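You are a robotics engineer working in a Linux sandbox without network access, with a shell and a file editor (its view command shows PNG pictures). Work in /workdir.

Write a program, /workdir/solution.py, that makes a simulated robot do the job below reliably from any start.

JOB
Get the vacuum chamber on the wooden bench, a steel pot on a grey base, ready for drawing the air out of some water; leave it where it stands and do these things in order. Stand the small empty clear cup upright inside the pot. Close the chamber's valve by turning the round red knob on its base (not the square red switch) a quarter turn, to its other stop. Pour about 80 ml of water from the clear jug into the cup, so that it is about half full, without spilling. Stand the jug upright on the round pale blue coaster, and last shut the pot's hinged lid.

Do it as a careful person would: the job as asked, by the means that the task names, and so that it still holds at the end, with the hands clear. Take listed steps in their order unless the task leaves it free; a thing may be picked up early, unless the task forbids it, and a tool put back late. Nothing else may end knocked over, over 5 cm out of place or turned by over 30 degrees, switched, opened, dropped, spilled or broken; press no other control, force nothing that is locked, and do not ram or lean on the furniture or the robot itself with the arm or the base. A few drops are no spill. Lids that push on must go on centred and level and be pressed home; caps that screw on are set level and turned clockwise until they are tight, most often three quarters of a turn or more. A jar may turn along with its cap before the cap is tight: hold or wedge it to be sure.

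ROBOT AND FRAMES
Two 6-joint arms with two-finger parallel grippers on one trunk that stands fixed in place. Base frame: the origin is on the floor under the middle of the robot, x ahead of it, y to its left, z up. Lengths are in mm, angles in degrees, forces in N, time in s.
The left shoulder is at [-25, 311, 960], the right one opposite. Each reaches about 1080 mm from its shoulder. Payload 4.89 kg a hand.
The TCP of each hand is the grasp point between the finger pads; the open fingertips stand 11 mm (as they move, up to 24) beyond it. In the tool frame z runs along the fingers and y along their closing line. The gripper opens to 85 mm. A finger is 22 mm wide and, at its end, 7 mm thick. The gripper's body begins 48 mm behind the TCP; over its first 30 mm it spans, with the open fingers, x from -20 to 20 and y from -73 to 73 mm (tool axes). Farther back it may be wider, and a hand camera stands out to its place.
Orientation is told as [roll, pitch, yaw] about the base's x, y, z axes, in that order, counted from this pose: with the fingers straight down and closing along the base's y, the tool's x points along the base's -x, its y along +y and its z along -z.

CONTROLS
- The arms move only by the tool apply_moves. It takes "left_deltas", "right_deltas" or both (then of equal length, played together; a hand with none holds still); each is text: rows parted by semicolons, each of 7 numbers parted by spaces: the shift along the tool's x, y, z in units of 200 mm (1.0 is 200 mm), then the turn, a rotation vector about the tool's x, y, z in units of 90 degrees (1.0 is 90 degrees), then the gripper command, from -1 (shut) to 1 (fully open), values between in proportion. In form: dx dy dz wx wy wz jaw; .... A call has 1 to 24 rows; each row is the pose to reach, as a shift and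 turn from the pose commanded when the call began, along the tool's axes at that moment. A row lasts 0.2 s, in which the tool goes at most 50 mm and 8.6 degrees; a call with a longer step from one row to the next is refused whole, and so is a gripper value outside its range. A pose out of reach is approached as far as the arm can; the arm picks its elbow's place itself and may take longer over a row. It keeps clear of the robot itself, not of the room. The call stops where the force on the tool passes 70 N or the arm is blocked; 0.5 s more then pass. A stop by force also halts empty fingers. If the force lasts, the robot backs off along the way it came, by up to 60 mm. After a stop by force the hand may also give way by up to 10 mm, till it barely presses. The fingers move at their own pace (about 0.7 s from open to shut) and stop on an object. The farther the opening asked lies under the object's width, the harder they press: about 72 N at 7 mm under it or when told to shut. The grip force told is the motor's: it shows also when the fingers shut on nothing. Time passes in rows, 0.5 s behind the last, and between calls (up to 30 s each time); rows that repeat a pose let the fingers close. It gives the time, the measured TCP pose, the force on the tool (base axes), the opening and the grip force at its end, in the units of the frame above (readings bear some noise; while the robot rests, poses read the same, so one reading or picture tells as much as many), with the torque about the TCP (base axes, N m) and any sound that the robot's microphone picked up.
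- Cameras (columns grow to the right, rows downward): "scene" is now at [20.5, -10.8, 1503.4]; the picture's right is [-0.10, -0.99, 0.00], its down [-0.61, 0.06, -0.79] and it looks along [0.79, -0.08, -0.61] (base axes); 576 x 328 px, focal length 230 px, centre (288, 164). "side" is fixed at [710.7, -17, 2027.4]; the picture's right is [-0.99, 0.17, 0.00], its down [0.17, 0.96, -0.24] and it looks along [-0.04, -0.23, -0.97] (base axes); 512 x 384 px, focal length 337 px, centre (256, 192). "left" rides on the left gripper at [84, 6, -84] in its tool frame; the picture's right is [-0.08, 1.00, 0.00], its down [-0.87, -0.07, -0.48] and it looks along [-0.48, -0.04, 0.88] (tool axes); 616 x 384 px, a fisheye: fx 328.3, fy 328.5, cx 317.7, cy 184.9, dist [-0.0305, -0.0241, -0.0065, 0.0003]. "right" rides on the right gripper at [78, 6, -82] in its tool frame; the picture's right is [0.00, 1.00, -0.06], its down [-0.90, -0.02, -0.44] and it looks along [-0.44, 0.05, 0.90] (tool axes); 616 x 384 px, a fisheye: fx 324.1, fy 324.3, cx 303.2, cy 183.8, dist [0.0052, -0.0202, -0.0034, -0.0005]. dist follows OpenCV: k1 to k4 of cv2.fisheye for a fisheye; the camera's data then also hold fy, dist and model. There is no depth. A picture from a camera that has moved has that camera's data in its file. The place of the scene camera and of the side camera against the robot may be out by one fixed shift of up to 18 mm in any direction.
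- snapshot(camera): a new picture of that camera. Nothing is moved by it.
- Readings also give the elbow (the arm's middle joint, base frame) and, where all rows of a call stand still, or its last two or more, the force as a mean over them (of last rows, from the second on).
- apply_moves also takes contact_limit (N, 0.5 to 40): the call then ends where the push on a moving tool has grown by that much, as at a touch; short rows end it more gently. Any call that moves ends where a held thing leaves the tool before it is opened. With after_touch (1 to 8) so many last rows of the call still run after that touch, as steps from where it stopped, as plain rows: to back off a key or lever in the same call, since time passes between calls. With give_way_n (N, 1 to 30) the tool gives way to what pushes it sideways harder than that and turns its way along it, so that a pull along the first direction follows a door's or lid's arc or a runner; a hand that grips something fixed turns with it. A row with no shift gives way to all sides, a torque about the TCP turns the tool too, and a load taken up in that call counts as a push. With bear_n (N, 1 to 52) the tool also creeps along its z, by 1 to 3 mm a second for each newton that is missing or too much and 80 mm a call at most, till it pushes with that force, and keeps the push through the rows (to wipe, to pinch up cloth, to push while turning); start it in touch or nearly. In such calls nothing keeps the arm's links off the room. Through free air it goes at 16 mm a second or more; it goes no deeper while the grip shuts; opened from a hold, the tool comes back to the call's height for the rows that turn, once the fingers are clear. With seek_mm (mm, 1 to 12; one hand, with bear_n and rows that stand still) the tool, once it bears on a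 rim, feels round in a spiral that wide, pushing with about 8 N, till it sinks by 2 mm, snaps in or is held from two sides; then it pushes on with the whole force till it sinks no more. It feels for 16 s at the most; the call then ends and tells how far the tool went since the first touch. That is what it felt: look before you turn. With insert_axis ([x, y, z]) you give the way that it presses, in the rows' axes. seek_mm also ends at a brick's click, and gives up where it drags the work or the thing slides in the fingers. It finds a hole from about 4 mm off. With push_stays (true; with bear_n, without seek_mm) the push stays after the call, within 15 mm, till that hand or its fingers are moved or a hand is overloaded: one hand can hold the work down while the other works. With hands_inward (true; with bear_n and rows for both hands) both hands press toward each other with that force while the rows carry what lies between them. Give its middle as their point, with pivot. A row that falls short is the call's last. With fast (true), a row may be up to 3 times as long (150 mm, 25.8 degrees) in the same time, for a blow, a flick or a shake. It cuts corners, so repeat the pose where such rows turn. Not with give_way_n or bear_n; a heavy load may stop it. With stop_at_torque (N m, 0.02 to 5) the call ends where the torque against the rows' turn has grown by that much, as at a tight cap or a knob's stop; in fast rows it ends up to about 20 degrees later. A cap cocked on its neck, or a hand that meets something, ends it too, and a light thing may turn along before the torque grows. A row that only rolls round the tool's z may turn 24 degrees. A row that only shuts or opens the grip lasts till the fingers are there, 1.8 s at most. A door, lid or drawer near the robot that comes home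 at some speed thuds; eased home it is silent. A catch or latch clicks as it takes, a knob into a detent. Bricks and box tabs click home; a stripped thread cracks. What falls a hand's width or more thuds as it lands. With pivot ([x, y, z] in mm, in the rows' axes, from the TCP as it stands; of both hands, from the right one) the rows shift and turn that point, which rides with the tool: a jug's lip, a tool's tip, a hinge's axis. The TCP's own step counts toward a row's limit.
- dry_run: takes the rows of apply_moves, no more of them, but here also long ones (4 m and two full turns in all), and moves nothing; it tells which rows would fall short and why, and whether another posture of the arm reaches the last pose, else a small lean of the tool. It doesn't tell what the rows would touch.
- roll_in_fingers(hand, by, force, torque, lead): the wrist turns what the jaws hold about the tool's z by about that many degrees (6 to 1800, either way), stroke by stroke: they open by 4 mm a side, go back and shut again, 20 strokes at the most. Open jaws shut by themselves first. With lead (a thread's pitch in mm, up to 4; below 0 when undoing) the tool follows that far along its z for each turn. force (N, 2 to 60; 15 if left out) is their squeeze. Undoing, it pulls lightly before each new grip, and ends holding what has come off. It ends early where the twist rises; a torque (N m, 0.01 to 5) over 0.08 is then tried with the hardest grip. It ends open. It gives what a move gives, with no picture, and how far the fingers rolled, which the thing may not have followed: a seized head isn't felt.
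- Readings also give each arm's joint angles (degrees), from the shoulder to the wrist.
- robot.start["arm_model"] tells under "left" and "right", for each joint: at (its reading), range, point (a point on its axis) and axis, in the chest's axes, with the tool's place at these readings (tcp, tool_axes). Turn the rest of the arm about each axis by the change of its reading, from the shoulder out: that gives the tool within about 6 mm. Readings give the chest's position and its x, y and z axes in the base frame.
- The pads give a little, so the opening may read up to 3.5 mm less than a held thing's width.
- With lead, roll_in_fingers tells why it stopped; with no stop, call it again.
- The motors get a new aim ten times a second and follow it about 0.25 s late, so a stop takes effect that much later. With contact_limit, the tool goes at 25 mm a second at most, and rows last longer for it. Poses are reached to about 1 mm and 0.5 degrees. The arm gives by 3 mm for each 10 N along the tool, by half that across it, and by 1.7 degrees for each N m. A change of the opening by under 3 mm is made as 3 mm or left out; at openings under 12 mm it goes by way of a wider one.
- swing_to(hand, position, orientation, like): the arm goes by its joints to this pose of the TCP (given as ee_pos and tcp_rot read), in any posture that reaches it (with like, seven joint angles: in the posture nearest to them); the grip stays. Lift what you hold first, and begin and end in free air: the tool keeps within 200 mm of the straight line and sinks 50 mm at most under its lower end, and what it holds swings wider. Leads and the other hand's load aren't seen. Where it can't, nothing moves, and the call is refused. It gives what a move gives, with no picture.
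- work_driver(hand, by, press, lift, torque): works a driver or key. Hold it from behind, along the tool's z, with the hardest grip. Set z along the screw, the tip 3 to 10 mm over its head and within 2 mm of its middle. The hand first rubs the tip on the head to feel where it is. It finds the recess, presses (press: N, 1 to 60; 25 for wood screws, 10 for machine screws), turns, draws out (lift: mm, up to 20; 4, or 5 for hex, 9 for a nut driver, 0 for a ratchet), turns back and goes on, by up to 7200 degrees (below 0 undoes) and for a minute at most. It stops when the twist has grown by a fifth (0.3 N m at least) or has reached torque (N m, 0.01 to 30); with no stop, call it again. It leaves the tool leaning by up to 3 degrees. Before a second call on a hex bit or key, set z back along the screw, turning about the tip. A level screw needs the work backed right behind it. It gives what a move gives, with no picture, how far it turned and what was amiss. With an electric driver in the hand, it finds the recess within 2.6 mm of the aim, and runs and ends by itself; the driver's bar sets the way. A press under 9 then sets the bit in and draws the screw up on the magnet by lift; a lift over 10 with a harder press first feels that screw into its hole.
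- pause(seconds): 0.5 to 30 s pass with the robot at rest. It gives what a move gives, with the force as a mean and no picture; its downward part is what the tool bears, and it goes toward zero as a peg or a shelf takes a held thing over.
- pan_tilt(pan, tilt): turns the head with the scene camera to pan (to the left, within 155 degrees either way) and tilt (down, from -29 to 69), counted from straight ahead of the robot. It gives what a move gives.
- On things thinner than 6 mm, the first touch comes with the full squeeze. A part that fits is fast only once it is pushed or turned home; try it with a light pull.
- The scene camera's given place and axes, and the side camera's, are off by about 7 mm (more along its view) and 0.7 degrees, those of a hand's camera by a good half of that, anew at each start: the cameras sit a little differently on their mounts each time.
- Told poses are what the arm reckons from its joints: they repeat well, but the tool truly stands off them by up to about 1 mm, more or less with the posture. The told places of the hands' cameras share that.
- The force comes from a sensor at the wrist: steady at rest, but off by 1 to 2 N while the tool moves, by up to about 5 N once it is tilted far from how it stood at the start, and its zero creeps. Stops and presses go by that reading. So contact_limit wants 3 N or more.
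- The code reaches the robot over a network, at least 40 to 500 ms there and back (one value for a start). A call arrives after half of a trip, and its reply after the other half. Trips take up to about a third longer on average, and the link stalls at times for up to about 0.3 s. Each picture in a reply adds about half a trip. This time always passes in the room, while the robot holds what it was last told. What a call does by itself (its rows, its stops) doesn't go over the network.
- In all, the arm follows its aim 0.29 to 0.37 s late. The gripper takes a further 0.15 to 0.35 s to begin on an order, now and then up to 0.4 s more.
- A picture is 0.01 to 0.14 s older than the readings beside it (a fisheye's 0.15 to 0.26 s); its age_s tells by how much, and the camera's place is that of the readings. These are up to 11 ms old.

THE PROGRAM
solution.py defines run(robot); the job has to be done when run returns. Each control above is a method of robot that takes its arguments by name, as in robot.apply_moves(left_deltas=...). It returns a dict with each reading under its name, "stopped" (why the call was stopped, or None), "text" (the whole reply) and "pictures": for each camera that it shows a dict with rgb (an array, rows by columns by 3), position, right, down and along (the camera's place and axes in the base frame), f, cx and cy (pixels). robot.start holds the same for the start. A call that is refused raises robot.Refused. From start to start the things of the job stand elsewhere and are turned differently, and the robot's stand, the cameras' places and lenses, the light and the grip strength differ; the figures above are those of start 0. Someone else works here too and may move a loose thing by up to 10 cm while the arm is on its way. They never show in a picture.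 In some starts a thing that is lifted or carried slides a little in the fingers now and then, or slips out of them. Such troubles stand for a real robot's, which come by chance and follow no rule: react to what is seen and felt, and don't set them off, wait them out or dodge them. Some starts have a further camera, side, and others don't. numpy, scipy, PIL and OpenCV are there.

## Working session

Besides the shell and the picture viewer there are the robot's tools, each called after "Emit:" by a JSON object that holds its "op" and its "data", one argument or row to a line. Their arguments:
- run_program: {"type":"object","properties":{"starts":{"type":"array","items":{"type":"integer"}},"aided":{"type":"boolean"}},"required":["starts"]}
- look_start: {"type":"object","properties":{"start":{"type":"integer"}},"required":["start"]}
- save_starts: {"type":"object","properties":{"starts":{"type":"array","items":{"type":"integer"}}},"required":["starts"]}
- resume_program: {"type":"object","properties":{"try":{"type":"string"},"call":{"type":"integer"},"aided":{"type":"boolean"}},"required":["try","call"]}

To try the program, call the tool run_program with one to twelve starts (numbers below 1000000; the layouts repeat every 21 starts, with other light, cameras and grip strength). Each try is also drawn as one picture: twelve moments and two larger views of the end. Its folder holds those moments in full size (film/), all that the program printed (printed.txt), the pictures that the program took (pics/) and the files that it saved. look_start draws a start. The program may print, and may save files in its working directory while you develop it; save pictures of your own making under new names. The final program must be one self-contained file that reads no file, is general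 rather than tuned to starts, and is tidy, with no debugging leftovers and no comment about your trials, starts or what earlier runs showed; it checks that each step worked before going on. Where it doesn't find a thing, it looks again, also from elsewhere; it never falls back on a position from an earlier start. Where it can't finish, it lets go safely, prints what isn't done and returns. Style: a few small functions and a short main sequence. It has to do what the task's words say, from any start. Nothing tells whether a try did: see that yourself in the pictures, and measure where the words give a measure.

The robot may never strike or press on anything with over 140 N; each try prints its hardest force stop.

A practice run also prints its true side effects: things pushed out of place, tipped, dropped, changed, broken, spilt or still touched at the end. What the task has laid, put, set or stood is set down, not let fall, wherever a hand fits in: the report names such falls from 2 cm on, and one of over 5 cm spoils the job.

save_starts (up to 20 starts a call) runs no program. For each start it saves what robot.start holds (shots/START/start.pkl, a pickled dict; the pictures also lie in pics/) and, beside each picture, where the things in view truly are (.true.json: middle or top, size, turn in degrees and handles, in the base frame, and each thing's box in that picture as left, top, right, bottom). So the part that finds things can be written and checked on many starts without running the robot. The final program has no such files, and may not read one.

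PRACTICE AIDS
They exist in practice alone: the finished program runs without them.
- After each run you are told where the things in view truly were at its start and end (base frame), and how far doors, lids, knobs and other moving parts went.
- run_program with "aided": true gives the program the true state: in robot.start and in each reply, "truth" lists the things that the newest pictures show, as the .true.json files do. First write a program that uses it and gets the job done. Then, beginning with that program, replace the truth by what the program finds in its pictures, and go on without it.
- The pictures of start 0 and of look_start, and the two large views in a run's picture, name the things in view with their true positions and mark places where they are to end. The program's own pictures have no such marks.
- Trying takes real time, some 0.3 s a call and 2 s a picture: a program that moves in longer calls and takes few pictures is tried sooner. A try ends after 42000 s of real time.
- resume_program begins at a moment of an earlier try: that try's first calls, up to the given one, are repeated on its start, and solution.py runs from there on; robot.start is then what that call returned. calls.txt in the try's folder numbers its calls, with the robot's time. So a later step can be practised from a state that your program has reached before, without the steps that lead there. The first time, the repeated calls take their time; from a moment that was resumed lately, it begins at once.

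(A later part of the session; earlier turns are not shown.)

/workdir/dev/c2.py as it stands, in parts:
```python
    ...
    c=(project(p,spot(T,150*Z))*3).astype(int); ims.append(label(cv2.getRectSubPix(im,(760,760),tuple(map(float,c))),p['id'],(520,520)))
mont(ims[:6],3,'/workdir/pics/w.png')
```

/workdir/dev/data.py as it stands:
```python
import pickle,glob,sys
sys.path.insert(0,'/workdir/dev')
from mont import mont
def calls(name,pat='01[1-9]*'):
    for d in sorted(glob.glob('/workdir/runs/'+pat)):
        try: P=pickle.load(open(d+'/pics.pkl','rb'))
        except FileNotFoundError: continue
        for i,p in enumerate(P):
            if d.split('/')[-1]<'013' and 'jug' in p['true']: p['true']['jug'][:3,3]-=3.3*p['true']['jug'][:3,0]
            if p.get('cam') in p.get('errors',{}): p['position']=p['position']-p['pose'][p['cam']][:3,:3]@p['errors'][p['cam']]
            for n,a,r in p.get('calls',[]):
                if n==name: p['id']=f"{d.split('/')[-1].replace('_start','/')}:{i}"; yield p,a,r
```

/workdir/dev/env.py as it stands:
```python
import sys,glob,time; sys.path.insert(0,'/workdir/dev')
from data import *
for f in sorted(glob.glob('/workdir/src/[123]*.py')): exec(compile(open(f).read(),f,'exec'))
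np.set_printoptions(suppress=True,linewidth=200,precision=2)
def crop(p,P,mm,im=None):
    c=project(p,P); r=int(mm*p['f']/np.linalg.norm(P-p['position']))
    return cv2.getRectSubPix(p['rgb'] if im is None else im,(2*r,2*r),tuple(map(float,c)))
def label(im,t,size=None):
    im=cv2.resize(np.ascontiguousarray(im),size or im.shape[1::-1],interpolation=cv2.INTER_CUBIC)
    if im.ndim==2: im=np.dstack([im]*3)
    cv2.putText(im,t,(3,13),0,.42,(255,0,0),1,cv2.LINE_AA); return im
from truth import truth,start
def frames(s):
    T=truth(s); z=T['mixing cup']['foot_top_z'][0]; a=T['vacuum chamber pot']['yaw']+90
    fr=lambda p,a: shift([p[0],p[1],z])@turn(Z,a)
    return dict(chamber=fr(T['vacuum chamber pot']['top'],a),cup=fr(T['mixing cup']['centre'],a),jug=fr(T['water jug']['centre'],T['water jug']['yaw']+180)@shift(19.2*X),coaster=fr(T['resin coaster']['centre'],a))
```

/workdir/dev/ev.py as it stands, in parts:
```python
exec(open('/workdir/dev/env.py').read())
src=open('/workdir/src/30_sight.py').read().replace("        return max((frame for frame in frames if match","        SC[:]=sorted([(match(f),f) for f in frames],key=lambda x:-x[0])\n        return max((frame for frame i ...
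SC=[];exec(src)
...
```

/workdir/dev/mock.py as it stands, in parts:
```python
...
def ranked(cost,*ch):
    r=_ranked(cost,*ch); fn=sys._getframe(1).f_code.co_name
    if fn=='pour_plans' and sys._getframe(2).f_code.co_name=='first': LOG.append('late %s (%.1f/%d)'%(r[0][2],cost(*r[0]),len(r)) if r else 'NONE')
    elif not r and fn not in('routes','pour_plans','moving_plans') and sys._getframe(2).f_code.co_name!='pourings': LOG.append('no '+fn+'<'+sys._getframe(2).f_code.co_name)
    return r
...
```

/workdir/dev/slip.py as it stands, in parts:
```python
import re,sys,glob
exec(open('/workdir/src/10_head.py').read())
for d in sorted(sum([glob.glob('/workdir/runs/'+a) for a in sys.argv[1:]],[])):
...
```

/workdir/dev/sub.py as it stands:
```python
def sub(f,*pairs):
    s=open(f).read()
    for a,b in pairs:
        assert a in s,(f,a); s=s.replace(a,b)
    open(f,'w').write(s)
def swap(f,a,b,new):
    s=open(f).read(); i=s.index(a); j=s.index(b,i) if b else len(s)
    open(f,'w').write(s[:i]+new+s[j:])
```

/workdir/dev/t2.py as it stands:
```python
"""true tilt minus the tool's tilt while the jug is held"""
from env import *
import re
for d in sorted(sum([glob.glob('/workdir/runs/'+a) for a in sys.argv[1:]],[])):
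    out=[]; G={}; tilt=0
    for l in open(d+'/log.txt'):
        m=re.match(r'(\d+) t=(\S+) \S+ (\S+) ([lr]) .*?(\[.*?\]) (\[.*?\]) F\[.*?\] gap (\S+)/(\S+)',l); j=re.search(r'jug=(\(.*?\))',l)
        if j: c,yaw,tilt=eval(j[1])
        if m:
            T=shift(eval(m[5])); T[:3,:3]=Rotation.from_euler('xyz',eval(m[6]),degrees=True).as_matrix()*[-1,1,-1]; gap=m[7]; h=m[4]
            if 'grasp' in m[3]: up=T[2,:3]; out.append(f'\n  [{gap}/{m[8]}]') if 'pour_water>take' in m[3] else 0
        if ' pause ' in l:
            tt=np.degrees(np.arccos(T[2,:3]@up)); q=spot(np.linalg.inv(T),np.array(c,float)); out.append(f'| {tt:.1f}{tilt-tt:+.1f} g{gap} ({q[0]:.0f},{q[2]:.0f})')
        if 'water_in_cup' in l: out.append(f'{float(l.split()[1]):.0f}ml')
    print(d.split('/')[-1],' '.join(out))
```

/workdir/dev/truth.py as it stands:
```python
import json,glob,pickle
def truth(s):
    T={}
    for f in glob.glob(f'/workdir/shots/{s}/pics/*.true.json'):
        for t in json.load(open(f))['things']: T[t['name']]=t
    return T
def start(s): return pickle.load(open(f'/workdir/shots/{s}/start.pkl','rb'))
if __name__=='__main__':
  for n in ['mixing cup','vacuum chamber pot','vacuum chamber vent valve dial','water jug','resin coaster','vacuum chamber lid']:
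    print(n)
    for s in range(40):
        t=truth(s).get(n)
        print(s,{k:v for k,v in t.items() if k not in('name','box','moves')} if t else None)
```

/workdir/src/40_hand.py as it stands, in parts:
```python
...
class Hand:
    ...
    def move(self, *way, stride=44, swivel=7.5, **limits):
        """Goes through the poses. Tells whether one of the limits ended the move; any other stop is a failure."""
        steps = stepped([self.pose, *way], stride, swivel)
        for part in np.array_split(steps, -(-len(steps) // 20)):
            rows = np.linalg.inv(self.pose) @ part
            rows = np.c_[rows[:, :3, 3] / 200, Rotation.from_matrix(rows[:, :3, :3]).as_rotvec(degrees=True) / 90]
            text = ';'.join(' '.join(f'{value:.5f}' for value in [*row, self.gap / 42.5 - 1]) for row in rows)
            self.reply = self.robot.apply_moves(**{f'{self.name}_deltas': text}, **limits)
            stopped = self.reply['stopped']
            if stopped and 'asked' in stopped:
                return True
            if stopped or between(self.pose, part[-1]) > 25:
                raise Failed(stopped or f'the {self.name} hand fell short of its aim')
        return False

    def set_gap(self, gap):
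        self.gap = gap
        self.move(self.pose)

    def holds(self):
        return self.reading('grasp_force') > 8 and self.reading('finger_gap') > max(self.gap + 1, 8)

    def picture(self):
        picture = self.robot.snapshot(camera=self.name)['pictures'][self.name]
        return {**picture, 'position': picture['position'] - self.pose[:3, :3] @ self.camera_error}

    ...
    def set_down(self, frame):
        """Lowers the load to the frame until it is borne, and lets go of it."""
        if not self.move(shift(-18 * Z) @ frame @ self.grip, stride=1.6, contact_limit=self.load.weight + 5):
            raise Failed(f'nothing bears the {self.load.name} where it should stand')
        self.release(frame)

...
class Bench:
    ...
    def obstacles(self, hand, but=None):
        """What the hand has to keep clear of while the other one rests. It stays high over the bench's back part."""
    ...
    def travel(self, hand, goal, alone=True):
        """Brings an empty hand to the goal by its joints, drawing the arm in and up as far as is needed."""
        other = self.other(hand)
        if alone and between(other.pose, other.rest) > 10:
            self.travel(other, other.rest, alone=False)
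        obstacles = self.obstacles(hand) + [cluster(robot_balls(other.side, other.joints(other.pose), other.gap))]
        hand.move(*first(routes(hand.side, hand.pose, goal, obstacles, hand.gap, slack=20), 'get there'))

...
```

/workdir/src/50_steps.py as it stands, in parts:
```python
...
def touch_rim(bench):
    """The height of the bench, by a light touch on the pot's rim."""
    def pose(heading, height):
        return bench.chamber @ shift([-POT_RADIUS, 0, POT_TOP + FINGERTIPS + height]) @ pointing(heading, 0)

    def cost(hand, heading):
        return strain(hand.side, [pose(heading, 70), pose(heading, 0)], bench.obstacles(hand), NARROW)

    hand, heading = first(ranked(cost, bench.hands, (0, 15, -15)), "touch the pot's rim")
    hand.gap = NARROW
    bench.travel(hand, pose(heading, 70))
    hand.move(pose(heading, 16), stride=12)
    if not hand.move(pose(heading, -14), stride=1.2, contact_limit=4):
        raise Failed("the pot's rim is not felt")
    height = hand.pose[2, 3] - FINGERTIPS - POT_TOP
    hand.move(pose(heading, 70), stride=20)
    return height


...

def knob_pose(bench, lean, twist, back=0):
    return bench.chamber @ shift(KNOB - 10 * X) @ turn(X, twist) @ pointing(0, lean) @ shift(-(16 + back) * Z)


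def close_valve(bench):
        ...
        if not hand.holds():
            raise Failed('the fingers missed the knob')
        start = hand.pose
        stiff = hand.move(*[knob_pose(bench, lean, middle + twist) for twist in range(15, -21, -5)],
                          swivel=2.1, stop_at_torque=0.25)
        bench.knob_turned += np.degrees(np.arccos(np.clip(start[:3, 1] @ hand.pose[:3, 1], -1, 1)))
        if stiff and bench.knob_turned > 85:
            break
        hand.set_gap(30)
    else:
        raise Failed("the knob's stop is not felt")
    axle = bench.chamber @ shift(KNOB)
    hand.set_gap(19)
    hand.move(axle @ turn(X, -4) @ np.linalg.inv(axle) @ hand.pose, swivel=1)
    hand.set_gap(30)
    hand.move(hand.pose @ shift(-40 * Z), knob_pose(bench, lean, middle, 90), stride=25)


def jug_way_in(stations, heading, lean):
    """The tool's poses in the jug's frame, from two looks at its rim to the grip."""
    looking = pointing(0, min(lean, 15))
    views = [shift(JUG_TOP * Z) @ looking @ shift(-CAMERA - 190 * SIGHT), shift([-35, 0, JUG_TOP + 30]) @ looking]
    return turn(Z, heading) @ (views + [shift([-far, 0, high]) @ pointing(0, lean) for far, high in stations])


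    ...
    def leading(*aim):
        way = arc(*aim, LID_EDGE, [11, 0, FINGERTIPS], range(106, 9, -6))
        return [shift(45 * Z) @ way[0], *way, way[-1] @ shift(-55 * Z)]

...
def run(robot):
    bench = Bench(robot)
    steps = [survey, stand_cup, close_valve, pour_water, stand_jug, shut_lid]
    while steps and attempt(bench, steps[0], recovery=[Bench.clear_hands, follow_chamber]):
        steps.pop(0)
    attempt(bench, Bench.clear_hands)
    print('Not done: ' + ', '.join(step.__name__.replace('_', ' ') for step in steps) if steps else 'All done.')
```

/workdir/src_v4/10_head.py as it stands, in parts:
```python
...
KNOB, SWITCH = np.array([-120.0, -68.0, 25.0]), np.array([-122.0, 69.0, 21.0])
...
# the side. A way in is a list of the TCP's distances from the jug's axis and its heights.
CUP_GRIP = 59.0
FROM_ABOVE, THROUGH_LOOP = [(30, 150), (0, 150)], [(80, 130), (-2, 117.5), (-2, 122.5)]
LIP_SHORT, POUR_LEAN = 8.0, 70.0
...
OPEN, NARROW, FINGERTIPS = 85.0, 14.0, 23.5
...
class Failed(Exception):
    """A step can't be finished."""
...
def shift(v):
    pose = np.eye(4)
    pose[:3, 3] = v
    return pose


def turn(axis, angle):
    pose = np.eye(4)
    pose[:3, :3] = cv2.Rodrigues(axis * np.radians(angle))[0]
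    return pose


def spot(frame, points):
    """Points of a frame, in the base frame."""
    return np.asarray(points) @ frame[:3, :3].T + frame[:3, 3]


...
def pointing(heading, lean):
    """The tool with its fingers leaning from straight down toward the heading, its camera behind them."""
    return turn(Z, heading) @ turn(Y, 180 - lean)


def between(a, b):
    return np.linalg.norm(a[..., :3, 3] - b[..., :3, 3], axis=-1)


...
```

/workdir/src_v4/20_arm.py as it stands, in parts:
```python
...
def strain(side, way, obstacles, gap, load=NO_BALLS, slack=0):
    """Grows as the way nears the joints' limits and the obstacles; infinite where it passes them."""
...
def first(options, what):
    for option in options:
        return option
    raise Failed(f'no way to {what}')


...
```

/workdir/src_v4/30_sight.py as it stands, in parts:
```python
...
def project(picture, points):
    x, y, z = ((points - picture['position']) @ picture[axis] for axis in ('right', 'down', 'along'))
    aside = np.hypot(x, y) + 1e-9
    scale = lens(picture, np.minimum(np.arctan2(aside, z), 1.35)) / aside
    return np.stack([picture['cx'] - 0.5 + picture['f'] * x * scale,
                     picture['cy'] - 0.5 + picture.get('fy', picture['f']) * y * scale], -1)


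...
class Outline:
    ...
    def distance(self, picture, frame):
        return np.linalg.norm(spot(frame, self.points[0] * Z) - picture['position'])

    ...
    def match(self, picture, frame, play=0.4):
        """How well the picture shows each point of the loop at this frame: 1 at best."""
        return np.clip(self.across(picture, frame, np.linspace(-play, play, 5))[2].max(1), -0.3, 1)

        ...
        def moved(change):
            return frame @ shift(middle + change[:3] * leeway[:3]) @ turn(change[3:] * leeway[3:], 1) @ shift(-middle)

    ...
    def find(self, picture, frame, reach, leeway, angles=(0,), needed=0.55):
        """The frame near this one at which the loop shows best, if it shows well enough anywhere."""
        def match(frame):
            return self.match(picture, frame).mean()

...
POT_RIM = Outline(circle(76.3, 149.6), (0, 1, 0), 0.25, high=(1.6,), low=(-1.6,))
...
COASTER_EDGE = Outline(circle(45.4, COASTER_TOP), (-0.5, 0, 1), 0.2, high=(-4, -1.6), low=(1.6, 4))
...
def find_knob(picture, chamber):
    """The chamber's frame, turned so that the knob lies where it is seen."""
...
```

View /workdir/runs/025_start59/film.png

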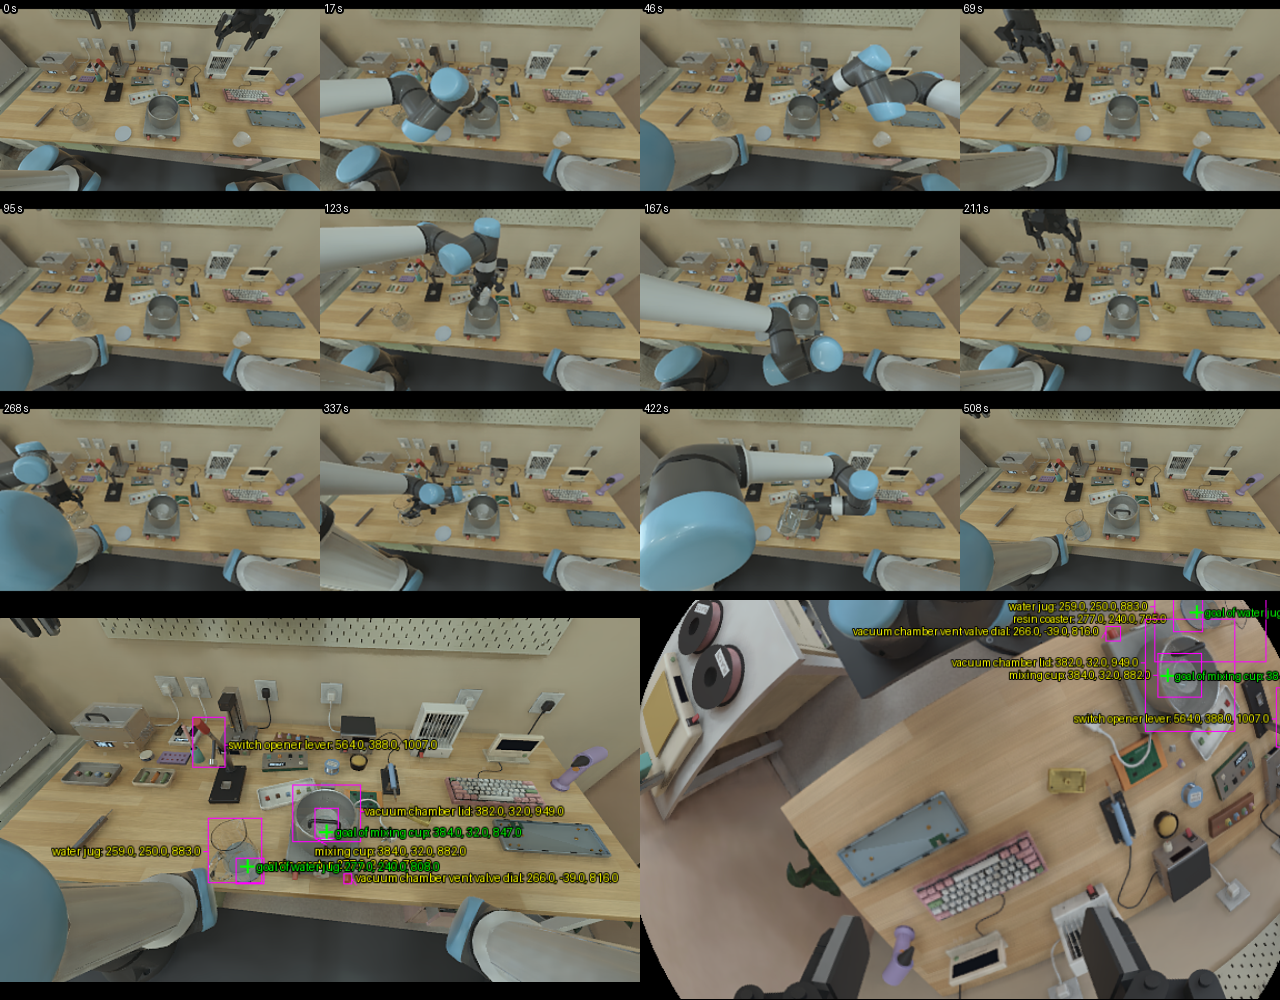

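```bash
cd /workdir && cat src/*.py > /tmp/final.py && awk 'length>120{print FILENAME": "FNR": "length": "$0}' src/*.py; python3 - <<'EOF'
import ast,re,collections
s=open('/tmp/final.py').read(); t=ast.parse(s)
names=set()
for n in ast.walk(t):
    if isinstance(n,(ast.FunctionDef,ast.ClassDef)): names.add(n.name)
    if isinstance(n,ast.Name) and isinstance(n.ctx,ast.Store): names.add(n.id)
    if isinstance(n,ast.Attribute) and isinstance(n.ctx,ast.Store): names.add(n.attr)
    if isinstance(n,ast.arg): names.add(n.arg)
    if isinstance(n,ast.alias): names.add(n.asname or n.name)
print([n for n in names if len(re.findall(r'\b'+n+r'\b',s))<2])
print(sorted([(n.end_lineno-n.lineno+1,n.name) for n in ast.walk(t) if isinstance(n,ast.FunctionDef)])[::-1][:10])
EOF
cd dev; python3 t2.py '025*'; grep -h "touch_rim.*contact\|shut_lid.*contact" ../runs/025*/log.txt | cut -c1-170; grep -h "stand_cup>carry.*contact" ../runs/025*/log.txt | cut -c1-200
```

```text
src/30_sight.py: 90: 122:             off = ((project(picture, spot(moved(change), self.points)) - pixels) * outward).sum(1) / (outward ** 2).sum(1)
src/30_sight.py: 153: 124:         if (frame := POT_RIM.find(picture, chamber @ shift(height * Z), 90, [30, 30, 30, 0, 0, 0], needed=0.8)) is not None:
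src/40_hand.py: 187: 121:         """Looks for the thing round the frame, from one side after another until it is seen. Gives its frame or None."""
src/50_steps.py: 204: 124:     return np.array([shift((goal - stand)[:3, 3] * part) @ stand @ turn(Z, angle * part) for part in np.linspace(0, 1, 13)])
src/50_steps.py: 355: 127:         return strain(hand.side, leading(heading, lean), bench.obstacles(hand, 'lid'), NARROW) + abs(heading) / 50 + lean / 100
['run']
[(38, 'close_valve'), (25, 'shut_lid'), (24, 'measure_chamber'), (23, 'fill_cup'), (19, 'arm_at'), (17, 'touch_rim'), (17, 'pour_water'), (17, 'candidates'), (16, 'views'), (16, 'joints_for')]
025_start45 
  [82.4/74.2] 0ml | 63.7+0.3 g82.4 (34,14) 0ml | 66.1+0.9 g82.4 (34,13) 43ml | 68.1+0.9 g82.4 (35,13) 80ml
025_start47 
  [82.4/46.0] 0ml | 63.7+0.3 g82.4 (36,15) 0ml | 66.1-0.1 g82.4 (36,14) 38ml | 67.9+0.1 g82.4 (36,14) 70ml | 68.8+0.2 g82.4 (36,15) 86ml
025_start56 
  [82.5/62.2] 0ml | 63.4+2.6 g82.2 (36,13) 0ml | 66.0+2.0 g82.2 (36,13) 68ml | 66.5+2.5 g82.2 (37,14) 86ml
025_start59 
  [82.4/69.9] 0ml | 63.7+0.3 g82.4 (35,16) 9ml | 65.7+0.3 g82.4 (35,16) 38ml | 68.2+0.8 g82.4 (35,16) 80ml
23 t=55.4 (4s) survey>measure_chamber>touch_rim l {'contact_limit': 4} [441.3, 50.4, 966.8] [0.2, -0.2, 1.8] F[0.1, 0.2, 0.5] gap 13.6/0.1  
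24 t=56.5 (2s) survey>measure_chamber>touch_rim l {'contact_limit': 4} [441.1, 50.2, 966.6] [0.0, -0.2, 1.8] F[0.2, 0.2, 0.6] gap 13.6/0.0 {'stopped in row 3 (left hand)'
159 t=418.0 (3s) shut_lid l {'contact_limit': 6} [660.4, 56.0, 1132.6] [0.1, -25.0, 1.6] F[1.2, 0.3, 2.0] gap 14.0/0.1  
162 t=429.9 (5s) shut_lid l {'contact_limit': 8} [457.2, 51.2, 1022.3] [0.1, -25.0, 1.6] F[-1.3, 0.6, 3.3] gap 14.0/0.3   lid=4.8
163 t=432.1 (5s) shut_lid l {'contact_limit': 8} [453.7, 51.2, 1010.2] [-0.4, -25.1, 1.4] F[-1.3, 0.3, 3.2] gap 14.0/0.1 {'stopped in row 8 (left hand)': 'the force on th
22 t=53.9 (4s) survey>measure_chamber>touch_rim l {'contact_limit': 4} [435.3, -66.4, 985.3] [0.0, 0.2, -4.6] F[-0.2, 0.0, 0.6] gap 14.0/0.1  
23 t=55.4 (2s) survey>measure_chamber>touch_rim l {'contact_limit': 4} [435.3, -66.6, 983.8] [0.1, -0.3, -4.6] F[-0.3, -0.4, 1.5] gap 14.0/0.1 {'stopped in row 5 (left ha
162 t=412.4 (3s) shut_lid r {'contact_limit': 6} [654.9, -87.0, 1149.4] [0.1, -25.1, -5.6] F[0.0, -0.7, 0.6] gap 14.0/0.1  
165 t=424.3 (6s) shut_lid r {'contact_limit': 8} [452.1, -66.8, 1039.3] [0.1, -24.8, -6.0] F[-0.1, -0.6, 0.4] gap 14.0/0.1   lid=4.4
166 t=426.6 (5s) shut_lid r {'contact_limit': 8} [447.5, -65.9, 1027.8] [-0.4, -25.0, -5.3] F[-0.8, -0.3, 1.8] gap 14.0/0.1 {'stopped in row 8 (right hand)': 'the force o
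22 t=55.5 (5s) survey>measure_chamber>touch_rim l {'contact_limit': 4} [294.8, -0.6, 971.7] [-0.1, 0.2, 1.5] F[0.2, 0.4, -0.2] gap 13.6/0.1  
23 t=57.2 (4s) survey>measure_chamber>touch_rim l {'contact_limit': 4} [294.8, -0.4, 969.5] [0.0, -0.3, 1.0] F[0.5, 0.2, 0.4] gap 13.6/0.6 {'stopped in row 5 (left hand)'
208 t=556.4 (4s) shut_lid r {'contact_limit': 6} [515.2, 5.0, 1135.9] [0.0, -25.3, 1.2] F[0.0, 0.1, -0.2] gap 14.3/0.1  
211 t=568.6 (5s) shut_lid r {'contact_limit': 8} [310.4, 0.3, 1025.5] [0.1, -24.8, 1.2] F[-3.3, -0.5, 0.8] gap 13.9/0.0   lid=4.9
212 t=570.9 (5s) shut_lid r {'contact_limit': 8} [308.7, 0.6, 1014.1] [0.3, -25.6, 1.0] F[0.2, 0.5, -0.3] gap 14.3/0.1 {'heard': 'thud', 'stopped in row 8 (right hand)': 
22 t=60.8 (4s) survey>measure_chamber>touch_rim l {'contact_limit': 4} [305.3, 26.8, 969.0] [-0.2, 0.2, 1.3] F[-0.5, -0.2, 1.3] gap 13.6/0.1  
23 t=62.8 (3s) survey>measure_chamber>touch_rim l {'contact_limit': 4} [304.5, 27.9, 965.3] [-0.1, -0.3, 1.8] F[-0.6, 0.0, 1.7] gap 13.6/0.0 {'stopped in row 6 (left hand
165 t=486.6 (3s) shut_lid l {'contact_limit': 6} [526.4, 32.6, 1131.1] [-0.1, -25.2, 1.3] F[-1.2, -1.7, 0.3] gap 14.0/0.0  
168 t=499.3 (5s) shut_lid l {'contact_limit': 8} [322.1, 28.7, 1021.8] [-0.1, -24.8, 1.3] F[-2.7, -1.0, 3.1] gap 14.0/0.2   lid=5.4
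169 t=502.1 (5s) shut_lid l {'contact_limit': 8} [317.9, 28.1, 1008.2] [0.0, -25.2, 1.3] F[-3.7, -1.9, 1.3] gap 14.0/0.1 {'stopped in row 8 (left hand)': 'the force on th
45 t=114.2 (10s) stand_cup>carry l {'contact_limit': 9} [517.9, 52.9, 925.9] [-0.1, -0.1, -43.4] F[0.3, 0.3, -0.3] gap 63.6/21.6   cup=([519, 55, 903], -171.0, 4)
44 t=113.7 (8s) stand_cup>carry l {'contact_limit': 9} [512.4, -71.9, 943.5] [-0.1, 0.3, -49.6] F[-0.1, -0.3, 0.3] gap 64.3/22.3   cup=([512, -72, 919], -2.0, 0)
52 t=137.1 (9s) stand_cup>carry r {'contact_limit': 9} [372.0, 2.6, 928.8] [0.2, 0.1, -44.0] F[0.1, -0.2, -0.8] gap 65.1/29.8   cup=([372, 3, 905], 17.0, 0)
45 t=128.6 (9s) stand_cup>carry l {'contact_limit': 9} [383.3, 28.6, 924.6] [-0.2, 0.1, 46.6] F[-0.2, 0.1, 0.9] gap 64.4/26.3   cup=([384, 30, 900], -27.0, 0)
```

```bash
cd /workdir && cat > dev/e1.py <<'EOF'
from sub import *
sub('/workdir/src/30_sight.py',
("""            off = ((project(picture, spot(moved(change), self.points)) - pixels) * outward).sum(1) / (outward ** 2).sum(1)
""","""            drift = project(picture, spot(moved(change), self.points)) - pixels
            off = (drift * outward).sum(1) / (outward ** 2).sum(1)
"""),
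("""        if (frame := POT_RIM.find(picture, chamber @ shift(height * Z), 90, [30, 30, 30, 0, 0, 0], needed=0.8)) is not None:
""","""        frame = POT_RIM.find(picture, chamber @ shift(height * Z), 90, [30, 30, 30, 0, 0, 0], needed=0.8)
        if frame is not None:
"""))
sub('/workdir/src/40_hand.py',
("Looks for the thing round the frame, from one side after another until it is seen. Gives its frame or None.",
 "Looks for the thing round the frame, from one side after another. Gives its frame, or None."),
("len(steps) // 20","len(steps) // 23"),
("self.move(shift(-18 * Z) @ frame","self.move(shift(-16 * Z) @ frame"))
sub('/workdir/src/50_steps.py',
("""    return np.array([shift((goal - stand)[:3, 3] * part) @ stand @ turn(Z, angle * part) for part in np.linspace(0, 1, 13)])
""","""    offset = (goal - stand)[:3, 3]
    return np.array([shift(offset * part) @ stand @ turn(Z, angle * part) for part in np.linspace(0, 1, 13)])
"""),
("""        return strain(hand.side, leading(heading, lean), bench.obstacles(hand, 'lid'), NARROW) + abs(heading) / 50 + lean / 100
""","""        obstacles = bench.obstacles(hand, but='lid')
        return strain(hand.side, leading(heading, lean), obstacles, NARROW) + abs(heading) / 50 + lean / 100
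"""),
("pose(heading, 16), stride=12","pose(heading, 14), stride=12"),
("pose(heading, -14), stride=1.2","pose(heading, -12), stride=1.2"))
swap('/workdir/src/50_steps.py','def knob_pose(','def jug_way_in(','''def knob_pose(bench, lean, middle, twist=0, back=0):
    """The tool on the knob, or drawn back from it. Its strokes twist it either way from the middle angle."""
    axle = bench.chamber @ shift(KNOB - 10 * X)
    return axle @ turn(X, middle + twist) @ pointing(0, lean) @ shift(-(16 + back) * Z)


def reach_knob(bench):
    """Brings a hand's open fingers round the knob. Gives that hand, and its poses by twist and distance."""
    def cost(hand, lean, middle):
        way = [knob_pose(bench, lean, middle, *station) for station in [(0, 90), (0, 0), (20, 0), (-20, 0)]]
        return strain(hand.side, way, bench.obstacles(hand), KNOB_FREE) + abs(lean - 30) / 200 + abs(middle) / 50

    hand, *aim = first(ranked(cost, bench.hands, (15, 20, 25, 30, 35, 40, 50), (0, 10, -10)), 'reach the knob')
    pose = partial(knob_pose, bench, *aim)
    bench.travel(hand, pose(back=90))
    for back in (90, 60, 120):
        hand.move(pose(back=back))
        chamber = find_knob(hand.picture(), bench.chamber)
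        if chamber is not None:
            break
    else:
        raise Failed('the knob is not seen')
    bench.chamber, hand.gap = chamber, KNOB_FREE
    hand.move(pose(back=30), stride=15)
    if hand.move(pose(), stride=4, contact_limit=7):
        raise Failed('the fingers met something on their way to the knob')
    return hand, pose


def twist_knob(bench, hand, pose):
    """Makes one stroke, and tells whether the knob went stiff in it."""
    hand.move(pose(0), pose(10), pose(20))
    hand.set_gap(KNOB_HELD)
    if not hand.holds():
        raise Failed('the fingers missed the knob')
    start = hand.pose
    stiff = hand.move(*map(pose, range(15, -21, -5)), swivel=2.1, stop_at_torque=0.25)
    bench.knob_turned += np.degrees(np.arccos(np.clip(start[:3, 1] @ hand.pose[:3, 1], -1, 1)))
    return stiff


def close_valve(bench):
    """Turns the knob anticlockwise until its stop is felt, and takes the twist off the fingers as they let go."""
    hand, pose = reach_knob(bench)
    for _ in range(5):
        if twist_knob(bench, hand, pose) and bench.knob_turned > 85:
            break
        hand.set_gap(KNOB_FREE)
    else:
        raise Failed("the knob's stop is not felt")
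    axle = bench.chamber @ shift(KNOB)
    hand.set_gap(KNOB_HELD + 3)
    hand.move(axle @ turn(X, -4) @ np.linalg.inv(axle) @ hand.pose, swivel=1)
    hand.set_gap(KNOB_FREE)
    hand.move(hand.pose @ shift(-40 * Z), pose(back=90), stride=25)


''')
sub('/workdir/src/10_head.py',("CUP_GRIP = 59.0\n","CUP_GRIP = 59.0  # the TCP's height on the cup\nKNOB_HELD, KNOB_FREE = 16.0, 30.0  # the fingers' gaps\n"))
sub('/workdir/src/40_hand.py',("hand.set_gap(30)","hand.set_gap(KNOB_FREE)"))
EOF
cd dev && python3 e1.py && cd .. && sed -n 18,55p src/10_head.py; tail -n +65 dev/o3.txt | sed 's/ All done.//' | cut -c1-260
```

```text
# The things' shapes, each in its own frame.
POT_RADIUS, POT_TOP, POT_FLOOR = 78.0, 151.0, 56.0
KNOB, SWITCH = np.array([-120.0, -68.0, 25.0]), np.array([-122.0, 69.0, 21.0])
HINGE = np.array([90.0, 0.0, 157.0])
LID_EDGE, LID_HANDLE = np.array([-166.0, 0.0, 7.0]), np.array([-145.0, 0.0, 34.0])  # from the hinge, when shut
CUP_TOP, JUG_TOP, COASTER_TOP, JUG_WIDTH = 70.0, 168.0, 8.0, 82.5
LIP = np.array([50.0, 0.0, JUG_TOP])
JUG_BALLS = [(0, 0, 56, 49), (0, 0, 92, 44), (6, 0, 136, 40), (-59, 0, 118, 30), (-56, 0, 72, 22)]

# How they are handled. The full jug would twist in a pinch on its handle, so the fingers go round its body: from
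# above to move it, and with one finger through the handle's loop to pour. They only just fit, so they slide on from
# the side. A way in is a list of the TCP's distances from the jug's axis and its heights.
CUP_GRIP = 59.0  # the TCP's height on the cup
KNOB_HELD, KNOB_FREE = 16.0, 30.0  # the fingers' gaps
FROM_ABOVE, THROUGH_LOOP = [(30, 150), (0, 150)], [(80, 130), (-2, 117.5), (-2, 122.5)]
LIP_SHORT, POUR_LEAN = 8.0, 70.0
BESIDE = np.array([20.0, 220.0, 0.0])  # where the jug begins to tilt, in the chamber's frame
JUG_STANDS = list(product((20, -80), (210, 310, 410), [0]))  # where it may be moved to get it to hand
USUAL_BENCH = 800.0  # only aims the first close look, which measures the height
FAR, NEAR = 250, 130  # how far round its aim a first look and a closer one search
SEARCH_PLACES = [(-30, 320), (-30, 200), (-30, 520), (120, 320), (-30, -320), (-30, 720), (-30, -560)]

# The right arm; the left one is its mirror image.
SHOULDER = np.array([60.0, -420.0, 960.0])
UPPER_ARM, FOREARM, WRIST_ASIDE, WRIST_LINK, TOOL_LENGTH = 425.0, 392.0, 134.0, 100.0, 242.0
ARM_RADII = [90] + [55] * 8 + [40] * 5 + [47, 42] + [55] * 4
JOINT_MIN, JOINT_MAX = np.array([-165, -80, 8, -60, 8, -172]), np.array([165, 105, 155, 268, 153, 172])

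OPEN, NARROW, FINGERTIPS = 85.0, 14.0, 23.5
REST_JOINTS = np.array([-25.0, -22.0, 70.0, 48.0, 90.0, 0.0])
CAMERA, SIGHT = np.array([81.0, 6.0, -83.0]), np.array([-0.375, 0.0, 0.927])  # in the tool frame
PEEK = np.array([-18.0, 160.0, 191.0])  # from the camera past the held jug
HEAD_BALL = np.array([-10.0, 0.0, 1500.0, 110.0])

WANTED_ML, CLOSE_ML, ML_PER_DEGREE = 80.0, 5.0, 19.0
CARRY_TILT, DRY_TILT, LAST_TILT = 50.0, 61.0, 76.0

X, Y, Z = np.eye(3)
122 t 390 cpu 33 (12, '12 travel') pot@[360.  15.]/-3 cup[ 225. -403.] jug[307. 404.]/-11 late 0 (5.9/2) => l+ h -20 turned 19 moved 0 peek 66
```

```bash
cd /workdir/dev && cat env.py && cat > c9.py <<'EOF'
import glob,pickle
for f in sorted(glob.glob('/workdir/src/*.py')): exec(compile(open(f).read(),f,'exec'))
from PIL import Image
tiles=[]
for d in sorted(glob.glob('../runs/02[235]*')):
    P=pickle.load(open(d+'/pics.pkl','rb')); out=[]
    for p in P:
        if p['tag'].startswith('stand_jug>locate'):
            T=p['true']['coaster']; 
            f=COASTER_EDGE.find(p,T,130,[20,20,0,0,0,0],needed=-1)
            out.append(None if f is None else (round(between(f,T)),round(COASTER_EDGE.match(p,f).mean(),2).item(),round(COASTER_EDGE.match(p,T,2).mean(),2).item(),round(between(p['true']['jug'],T))))
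            c=project(p,T[:3,3]).astype(int); im=np.pad(p['rgb'],((100,100),(100,100),(0,0)))[c[1]:c[1]+200,c[0]:c[0]+200]
    tiles.append(im); print(d[-11:],out)
tiles+=[tiles[0]*0]*(-len(tiles)%7)
Image.fromarray(np.vstack([np.hstack(tiles[i:i+7]) for i in range(0,len(tiles),7)])).save('pics/w.png')
EOF
python3 c9.py
```

```text
import sys,glob,time; sys.path.insert(0,'/workdir/dev')
from data import *
for f in sorted(glob.glob('/workdir/src/[123]*.py')): exec(compile(open(f).read(),f,'exec'))
np.set_printoptions(suppress=True,linewidth=200,precision=2)
def crop(p,P,mm,im=None):
    c=project(p,P); r=int(mm*p['f']/np.linalg.norm(P-p['position']))
    return cv2.getRectSubPix(p['rgb'] if im is None else im,(2*r,2*r),tuple(map(float,c)))
def label(im,t,size=None):
    im=cv2.resize(np.ascontiguousarray(im),size or im.shape[1::-1],interpolation=cv2.INTER_CUBIC)
    if im.ndim==2: im=np.dstack([im]*3)
    cv2.putText(im,t,(3,13),0,.42,(255,0,0),1,cv2.LINE_AA); return im
from truth import truth,start
def frames(s):
    T=truth(s); z=T['mixing cup']['foot_top_z'][0]; a=T['vacuum chamber pot']['yaw']+90
    fr=lambda p,a: shift([p[0],p[1],z])@turn(Z,a)
    return dict(chamber=fr(T['vacuum chamber pot']['top'],a),cup=fr(T['mixing cup']['centre'],a),jug=fr(T['water jug']['centre'],T['water jug']['yaw']+180)@shift(19.2*X),coaster=fr(T['resin coaster']['centre'],a))Traceback (most recent call last):
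  File "/workdir/dev/c9.py", line 13, in <module>
    tiles.append(im); print(d[-11:],out)
                 ^^
NameError: name 'im' is not defined. Did you mean: 'id'?
```

View /workdir/dev/pics/w.png

```text
The path /workdir/dev/pics/w.png does not exist. Please provide a valid path.
```

```bash
cd /workdir/dev && mkdir -p pics && sed -i "s/p\['tag'\].startswith('stand_jug>locate')/p['tag'].startswith('stand_jug>_dev_locate')/" c9.py && python3 c9.py
```

```text
022_start14 [(4, 0.9, 0.93, 214), (4, 0.5, 0.51, 214), (4, 1.0, 0.99, 214), (3, 0.83, 0.86, 214), (3, 0.95, 0.97, 214), (3, 0.88, 0.89, 214), (4, 0.98, 0.97, 214), (3, 0.71, 0.71, 214), (1, 0.98, 0.98, 214), (2, 1.0, 1.0, 214), (2, 0.87, 0.88, 214), (138, 0.14, 0.14, 214), (2, 0.85, 0.87, 214)]
022_start19 [(18, 0.48, 0.29, 8), (3, 0.4, 0.53, 8)]
022_start20 [(24, 0.67, 0.29, 10), (7, 0.45, 0.22, 10), (27, 0.31, 0.23, 10), (23, 0.44, 0.22, 10), (5, 0.42, 0.44, 10), (6, 0.42, 0.35, 10)]
022_start35 [(4, 0.92, 0.94, 217), (4, 0.56, 0.58, 217), (4, 1.0, 0.91, 217), (2, 0.83, 0.87, 217)]
022_start36 [(9, 0.45, 0.34, 8), (1, 0.26, 0.39, 8)]
022_start38 [(26, 0.53, 0.2, 8), (27, 0.35, 0.17, 8)]
022_start39 [(11, 0.57, 0.38, 8), (4, 0.3, 0.33, 8)]
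022_start48 [(2, 0.35, 0.47, 8), (4, 0.3, 0.37, 8), (86, 0.28, 0.35, 8)]
023_start19 [(17, 0.44, 0.28, 9), (1, 0.36, 0.43, 9)]
023_start20 [(16, 0.58, 0.36, 9), (5, 0.48, 0.38, 9), (5, 0.27, 0.27, 9)]
023_start43 [(25, 0.35, 0.26, 8), (9, 0.35, 0.13, 8)]
023_start47 []
023_start50 [(12, 0.29, 0.39, 8), (3, 0.38, 0.47, 8)]
023_start53 [(23, 0.62, 0.2, 8), (11, 0.44, 0.16, 8)]
023_start54 [(11, 0.71, 0.23, 8), (8, 0.36, 0.42, 8), (24, 0.55, 0.33, 8)]
023_start58 [(24, 0.37, 0.22, 8), (13, 0.43, 0.23, 8), (12, 0.38, 0.17, 8), (20, 0.3, 0.24, 8)]
025_start45 [(6, 0.58, 0.67, 8), (8, 0.4, 0.26, 8)]
025_start47 [(18, 0.75, 0.35, 9), (7, 0.48, 0.43, 9), (5, 0.29, 0.33, 9)]
025_start56 [(3, 0.86, 0.89, 219), (2, 0.99, 0.99, 219), (2, 0.88, 0.88, 219), (2, 0.88, 0.88, 219), (3, 0.96, 0.95, 219), (1, 0.93, 0.94, 219), (2, 0.84, 0.86, 219), (2, 0.97, 0.99, 219)]
025_start59 [(17, 0.5, 0.3, 9), (16, 0.32, 0.45, 9)]
```

View /workdir/dev/pics/w.png

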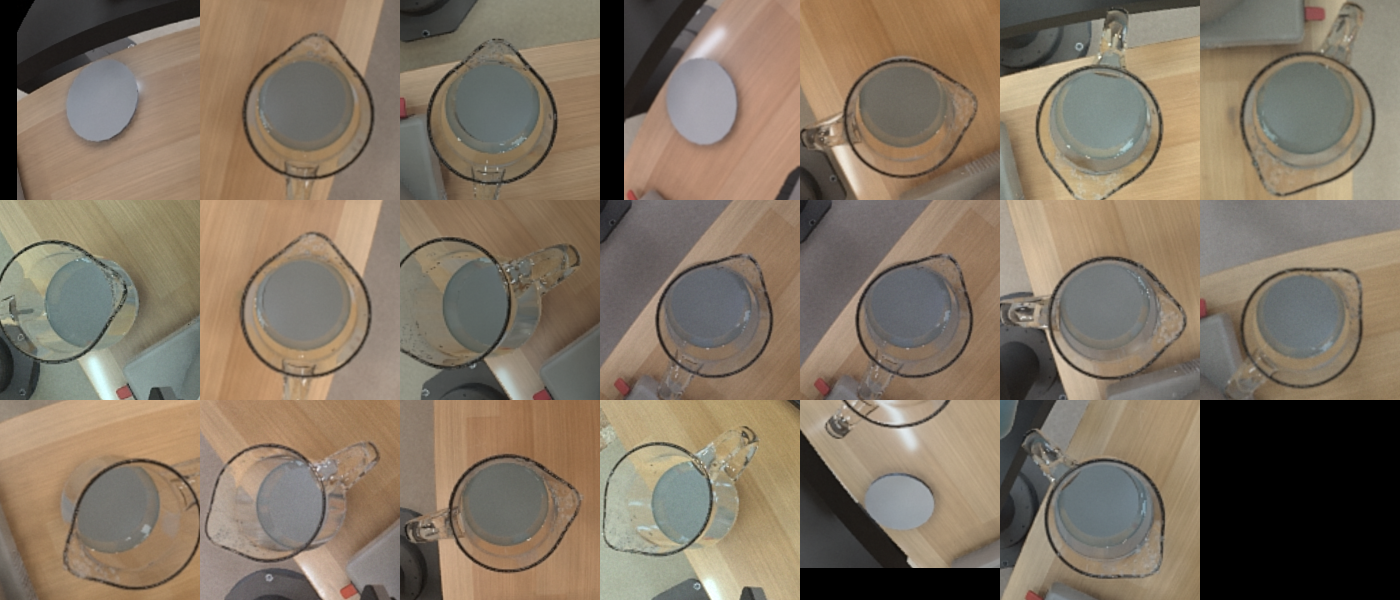

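```bash
cd /workdir && grep -H "^[a-z_]*: " runs/0[12]*/printed.txt | sed 's/runs.//; s/.printed.txt//' | cut -c1-170 | tail -50; timeout 500 python3 dev/mock.py "[0,3,5,6,11,12,14,15,17,143]" | cut -c1-220
```

```text
013_start13:pour_water: the jug slides in the fingers or catches on something
013_start15:pour_water: the jug slides in the fingers or catches on something
013_start15:pour_water: the jug slides in the fingers or catches on something
013_start15:pour_water: the jug slides in the fingers or catches on something
013_start16:pour_water: the jug slides in the fingers or catches on something
013_start16:pour_water: the jug slides in the fingers or catches on something
013_start17:pour_water: the jug slides in the fingers or catches on something
013_start18:pour_water: the jug slides in the fingers or catches on something
013_start18:pour_water: the jug slides in the fingers or catches on something
013_start29:pour_water: the jug slides in the fingers or catches on something
013_start29:pour_water: the jug is not in the fingers
013_start29:pour_water: the jug slides in the fingers or catches on something
013_start29:pour_water: the jug slides in the fingers or catches on something
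018_start0:stand_jug: the jug is nowhere to be seen standing upright
018_start0:stand_jug: the jug is nowhere to be seen standing upright
018_start0:stand_jug: the jug is nowhere to be seen standing upright
018_start0:stand_jug: the jug is nowhere to be seen standing upright
018_start14:pour_water: the left hand fell short of its aim
018_start14:stand_jug: the jug does not stay where it is seen
018_start14:stand_jug: the jug does not stay where it is seen
018_start14:stand_jug: the jug does not stay where it is seen
018_start14:stand_jug: the jug does not stay where it is seen
018_start16:stand_jug: the jug is nowhere to be seen standing upright
018_start16:stand_jug: the jug is nowhere to be seen standing upright
018_start16:stand_jug: the jug is nowhere to be seen standing upright
018_start16:stand_jug: the jug is nowhere to be seen standing upright
018_start29:stand_jug: the jug does not stay where it is seen
018_start29:stand_jug: the jug does not stay where it is seen
018_start29:stand_jug: the jug does not stay where it is seen
018_start29:stand_jug: the jug does not stay where it is seen
019_start0:pour_water: the jug does not stay where it is seen
019_start17:pour_water: the jug caught on something
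019_start17:pour_water: the jug caught on something
019_start17:clear_hands: the jug caught on something
019_start17:clear_hands: the jug caught on something
019_start18:pour_water: the jug caught on something
019_start18:pour_water: the jug caught on something
019_start18:clear_hands: stopped in row 15 (left hand): the held thing left the tool; the commanded pose is now the measured one
019_start29:pour_water: the jug does not stay where it is seen
019_start29:pour_water: the jug does not stay where it is seen
020_start0:pour_water: the jug is sliding out of the fingers
020_start14:pour_water: stopped in row 9 (left hand): the held thing left the tool; the commanded pose is now the measured one
020_start14:pour_water: the jug is nowhere to be seen standing upright
020_start16:pour_water: the jug is sliding out of the fingers
020_start16:pour_water: the jug is sliding out of the fingers
022_start19:shut_lid: the lid is not felt lying on the rim
022_start19:shut_lid: the lid is not felt lying on the rim
023_start47:pour_water: the cup is not seen under the jug
023_start47:pour_water: the jug caught on something
023_start54:shut_lid: the lid is not felt lying on the rim
0 t 362 cpu 25 (30, '12 travel') late 0 (2.7/16) => l- h 60 turned 0 moved 0 peek 71 All done.
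3 t 396 cpu 35 (31, '12 look') late 0.5 (3.5/14) => l- h 0 turned -119 moved 0 peek 71 All done.
5 t 360 cpu 35 (38, '9 look') late 0 (2.8/6) => l+ h -110 turned -29 moved 0 peek 70 All done.
6 t 410 cpu 28 (23, '6 look') no views<sight late 0 (3.0/13) => l- h 40 turned 99 moved 0 peek 70 All done.
11 t 434 cpu 28 (33, '12 travel') late 0 (1.9/6) => r- h 90 turned -60 moved 0 peek 68 All done.
12 t 352 cpu 23 (30, '14 take') late 0 (2.7/15) => r+ h -90 turned 0 moved 0 peek 67 All done.
14 t 459 cpu 39 (25, '12 clear_hands') late 1 (4.0/12) no way_from_pot<pour_water => l- h 20 turned 99 moved 0 peek 71 All done.
15 t 393 cpu 28 (15, '12 look') late 0 (4.0/4) => l- h 20 turned -89 moved 0 peek 67 All done.
17 t 380 cpu 32 (0, '12 travel') late 0 (6.4/2) => l+ h -20 turned 110 moved 0 peek 70 All done.
143 t 368 cpu 37 (9, '6 look') pot@[484.  17.]/8 cup[ 535. -262.] jug[449. 410.]/178 late 0 (3.8/4) => l- h 20 turned -140 moved 0 peek 71 All done.
```

```bash
cd /workdir && cat src/*.py > solution.py && cp solution.py solution_f1.py && python3 -c "import solution" && wc -l solution.py && awk 'length>120' solution.py | wc -l && grep -n "open(\|pickle\|truth\|DEV" solution.py
```

```text
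1078 solution.py
0
```

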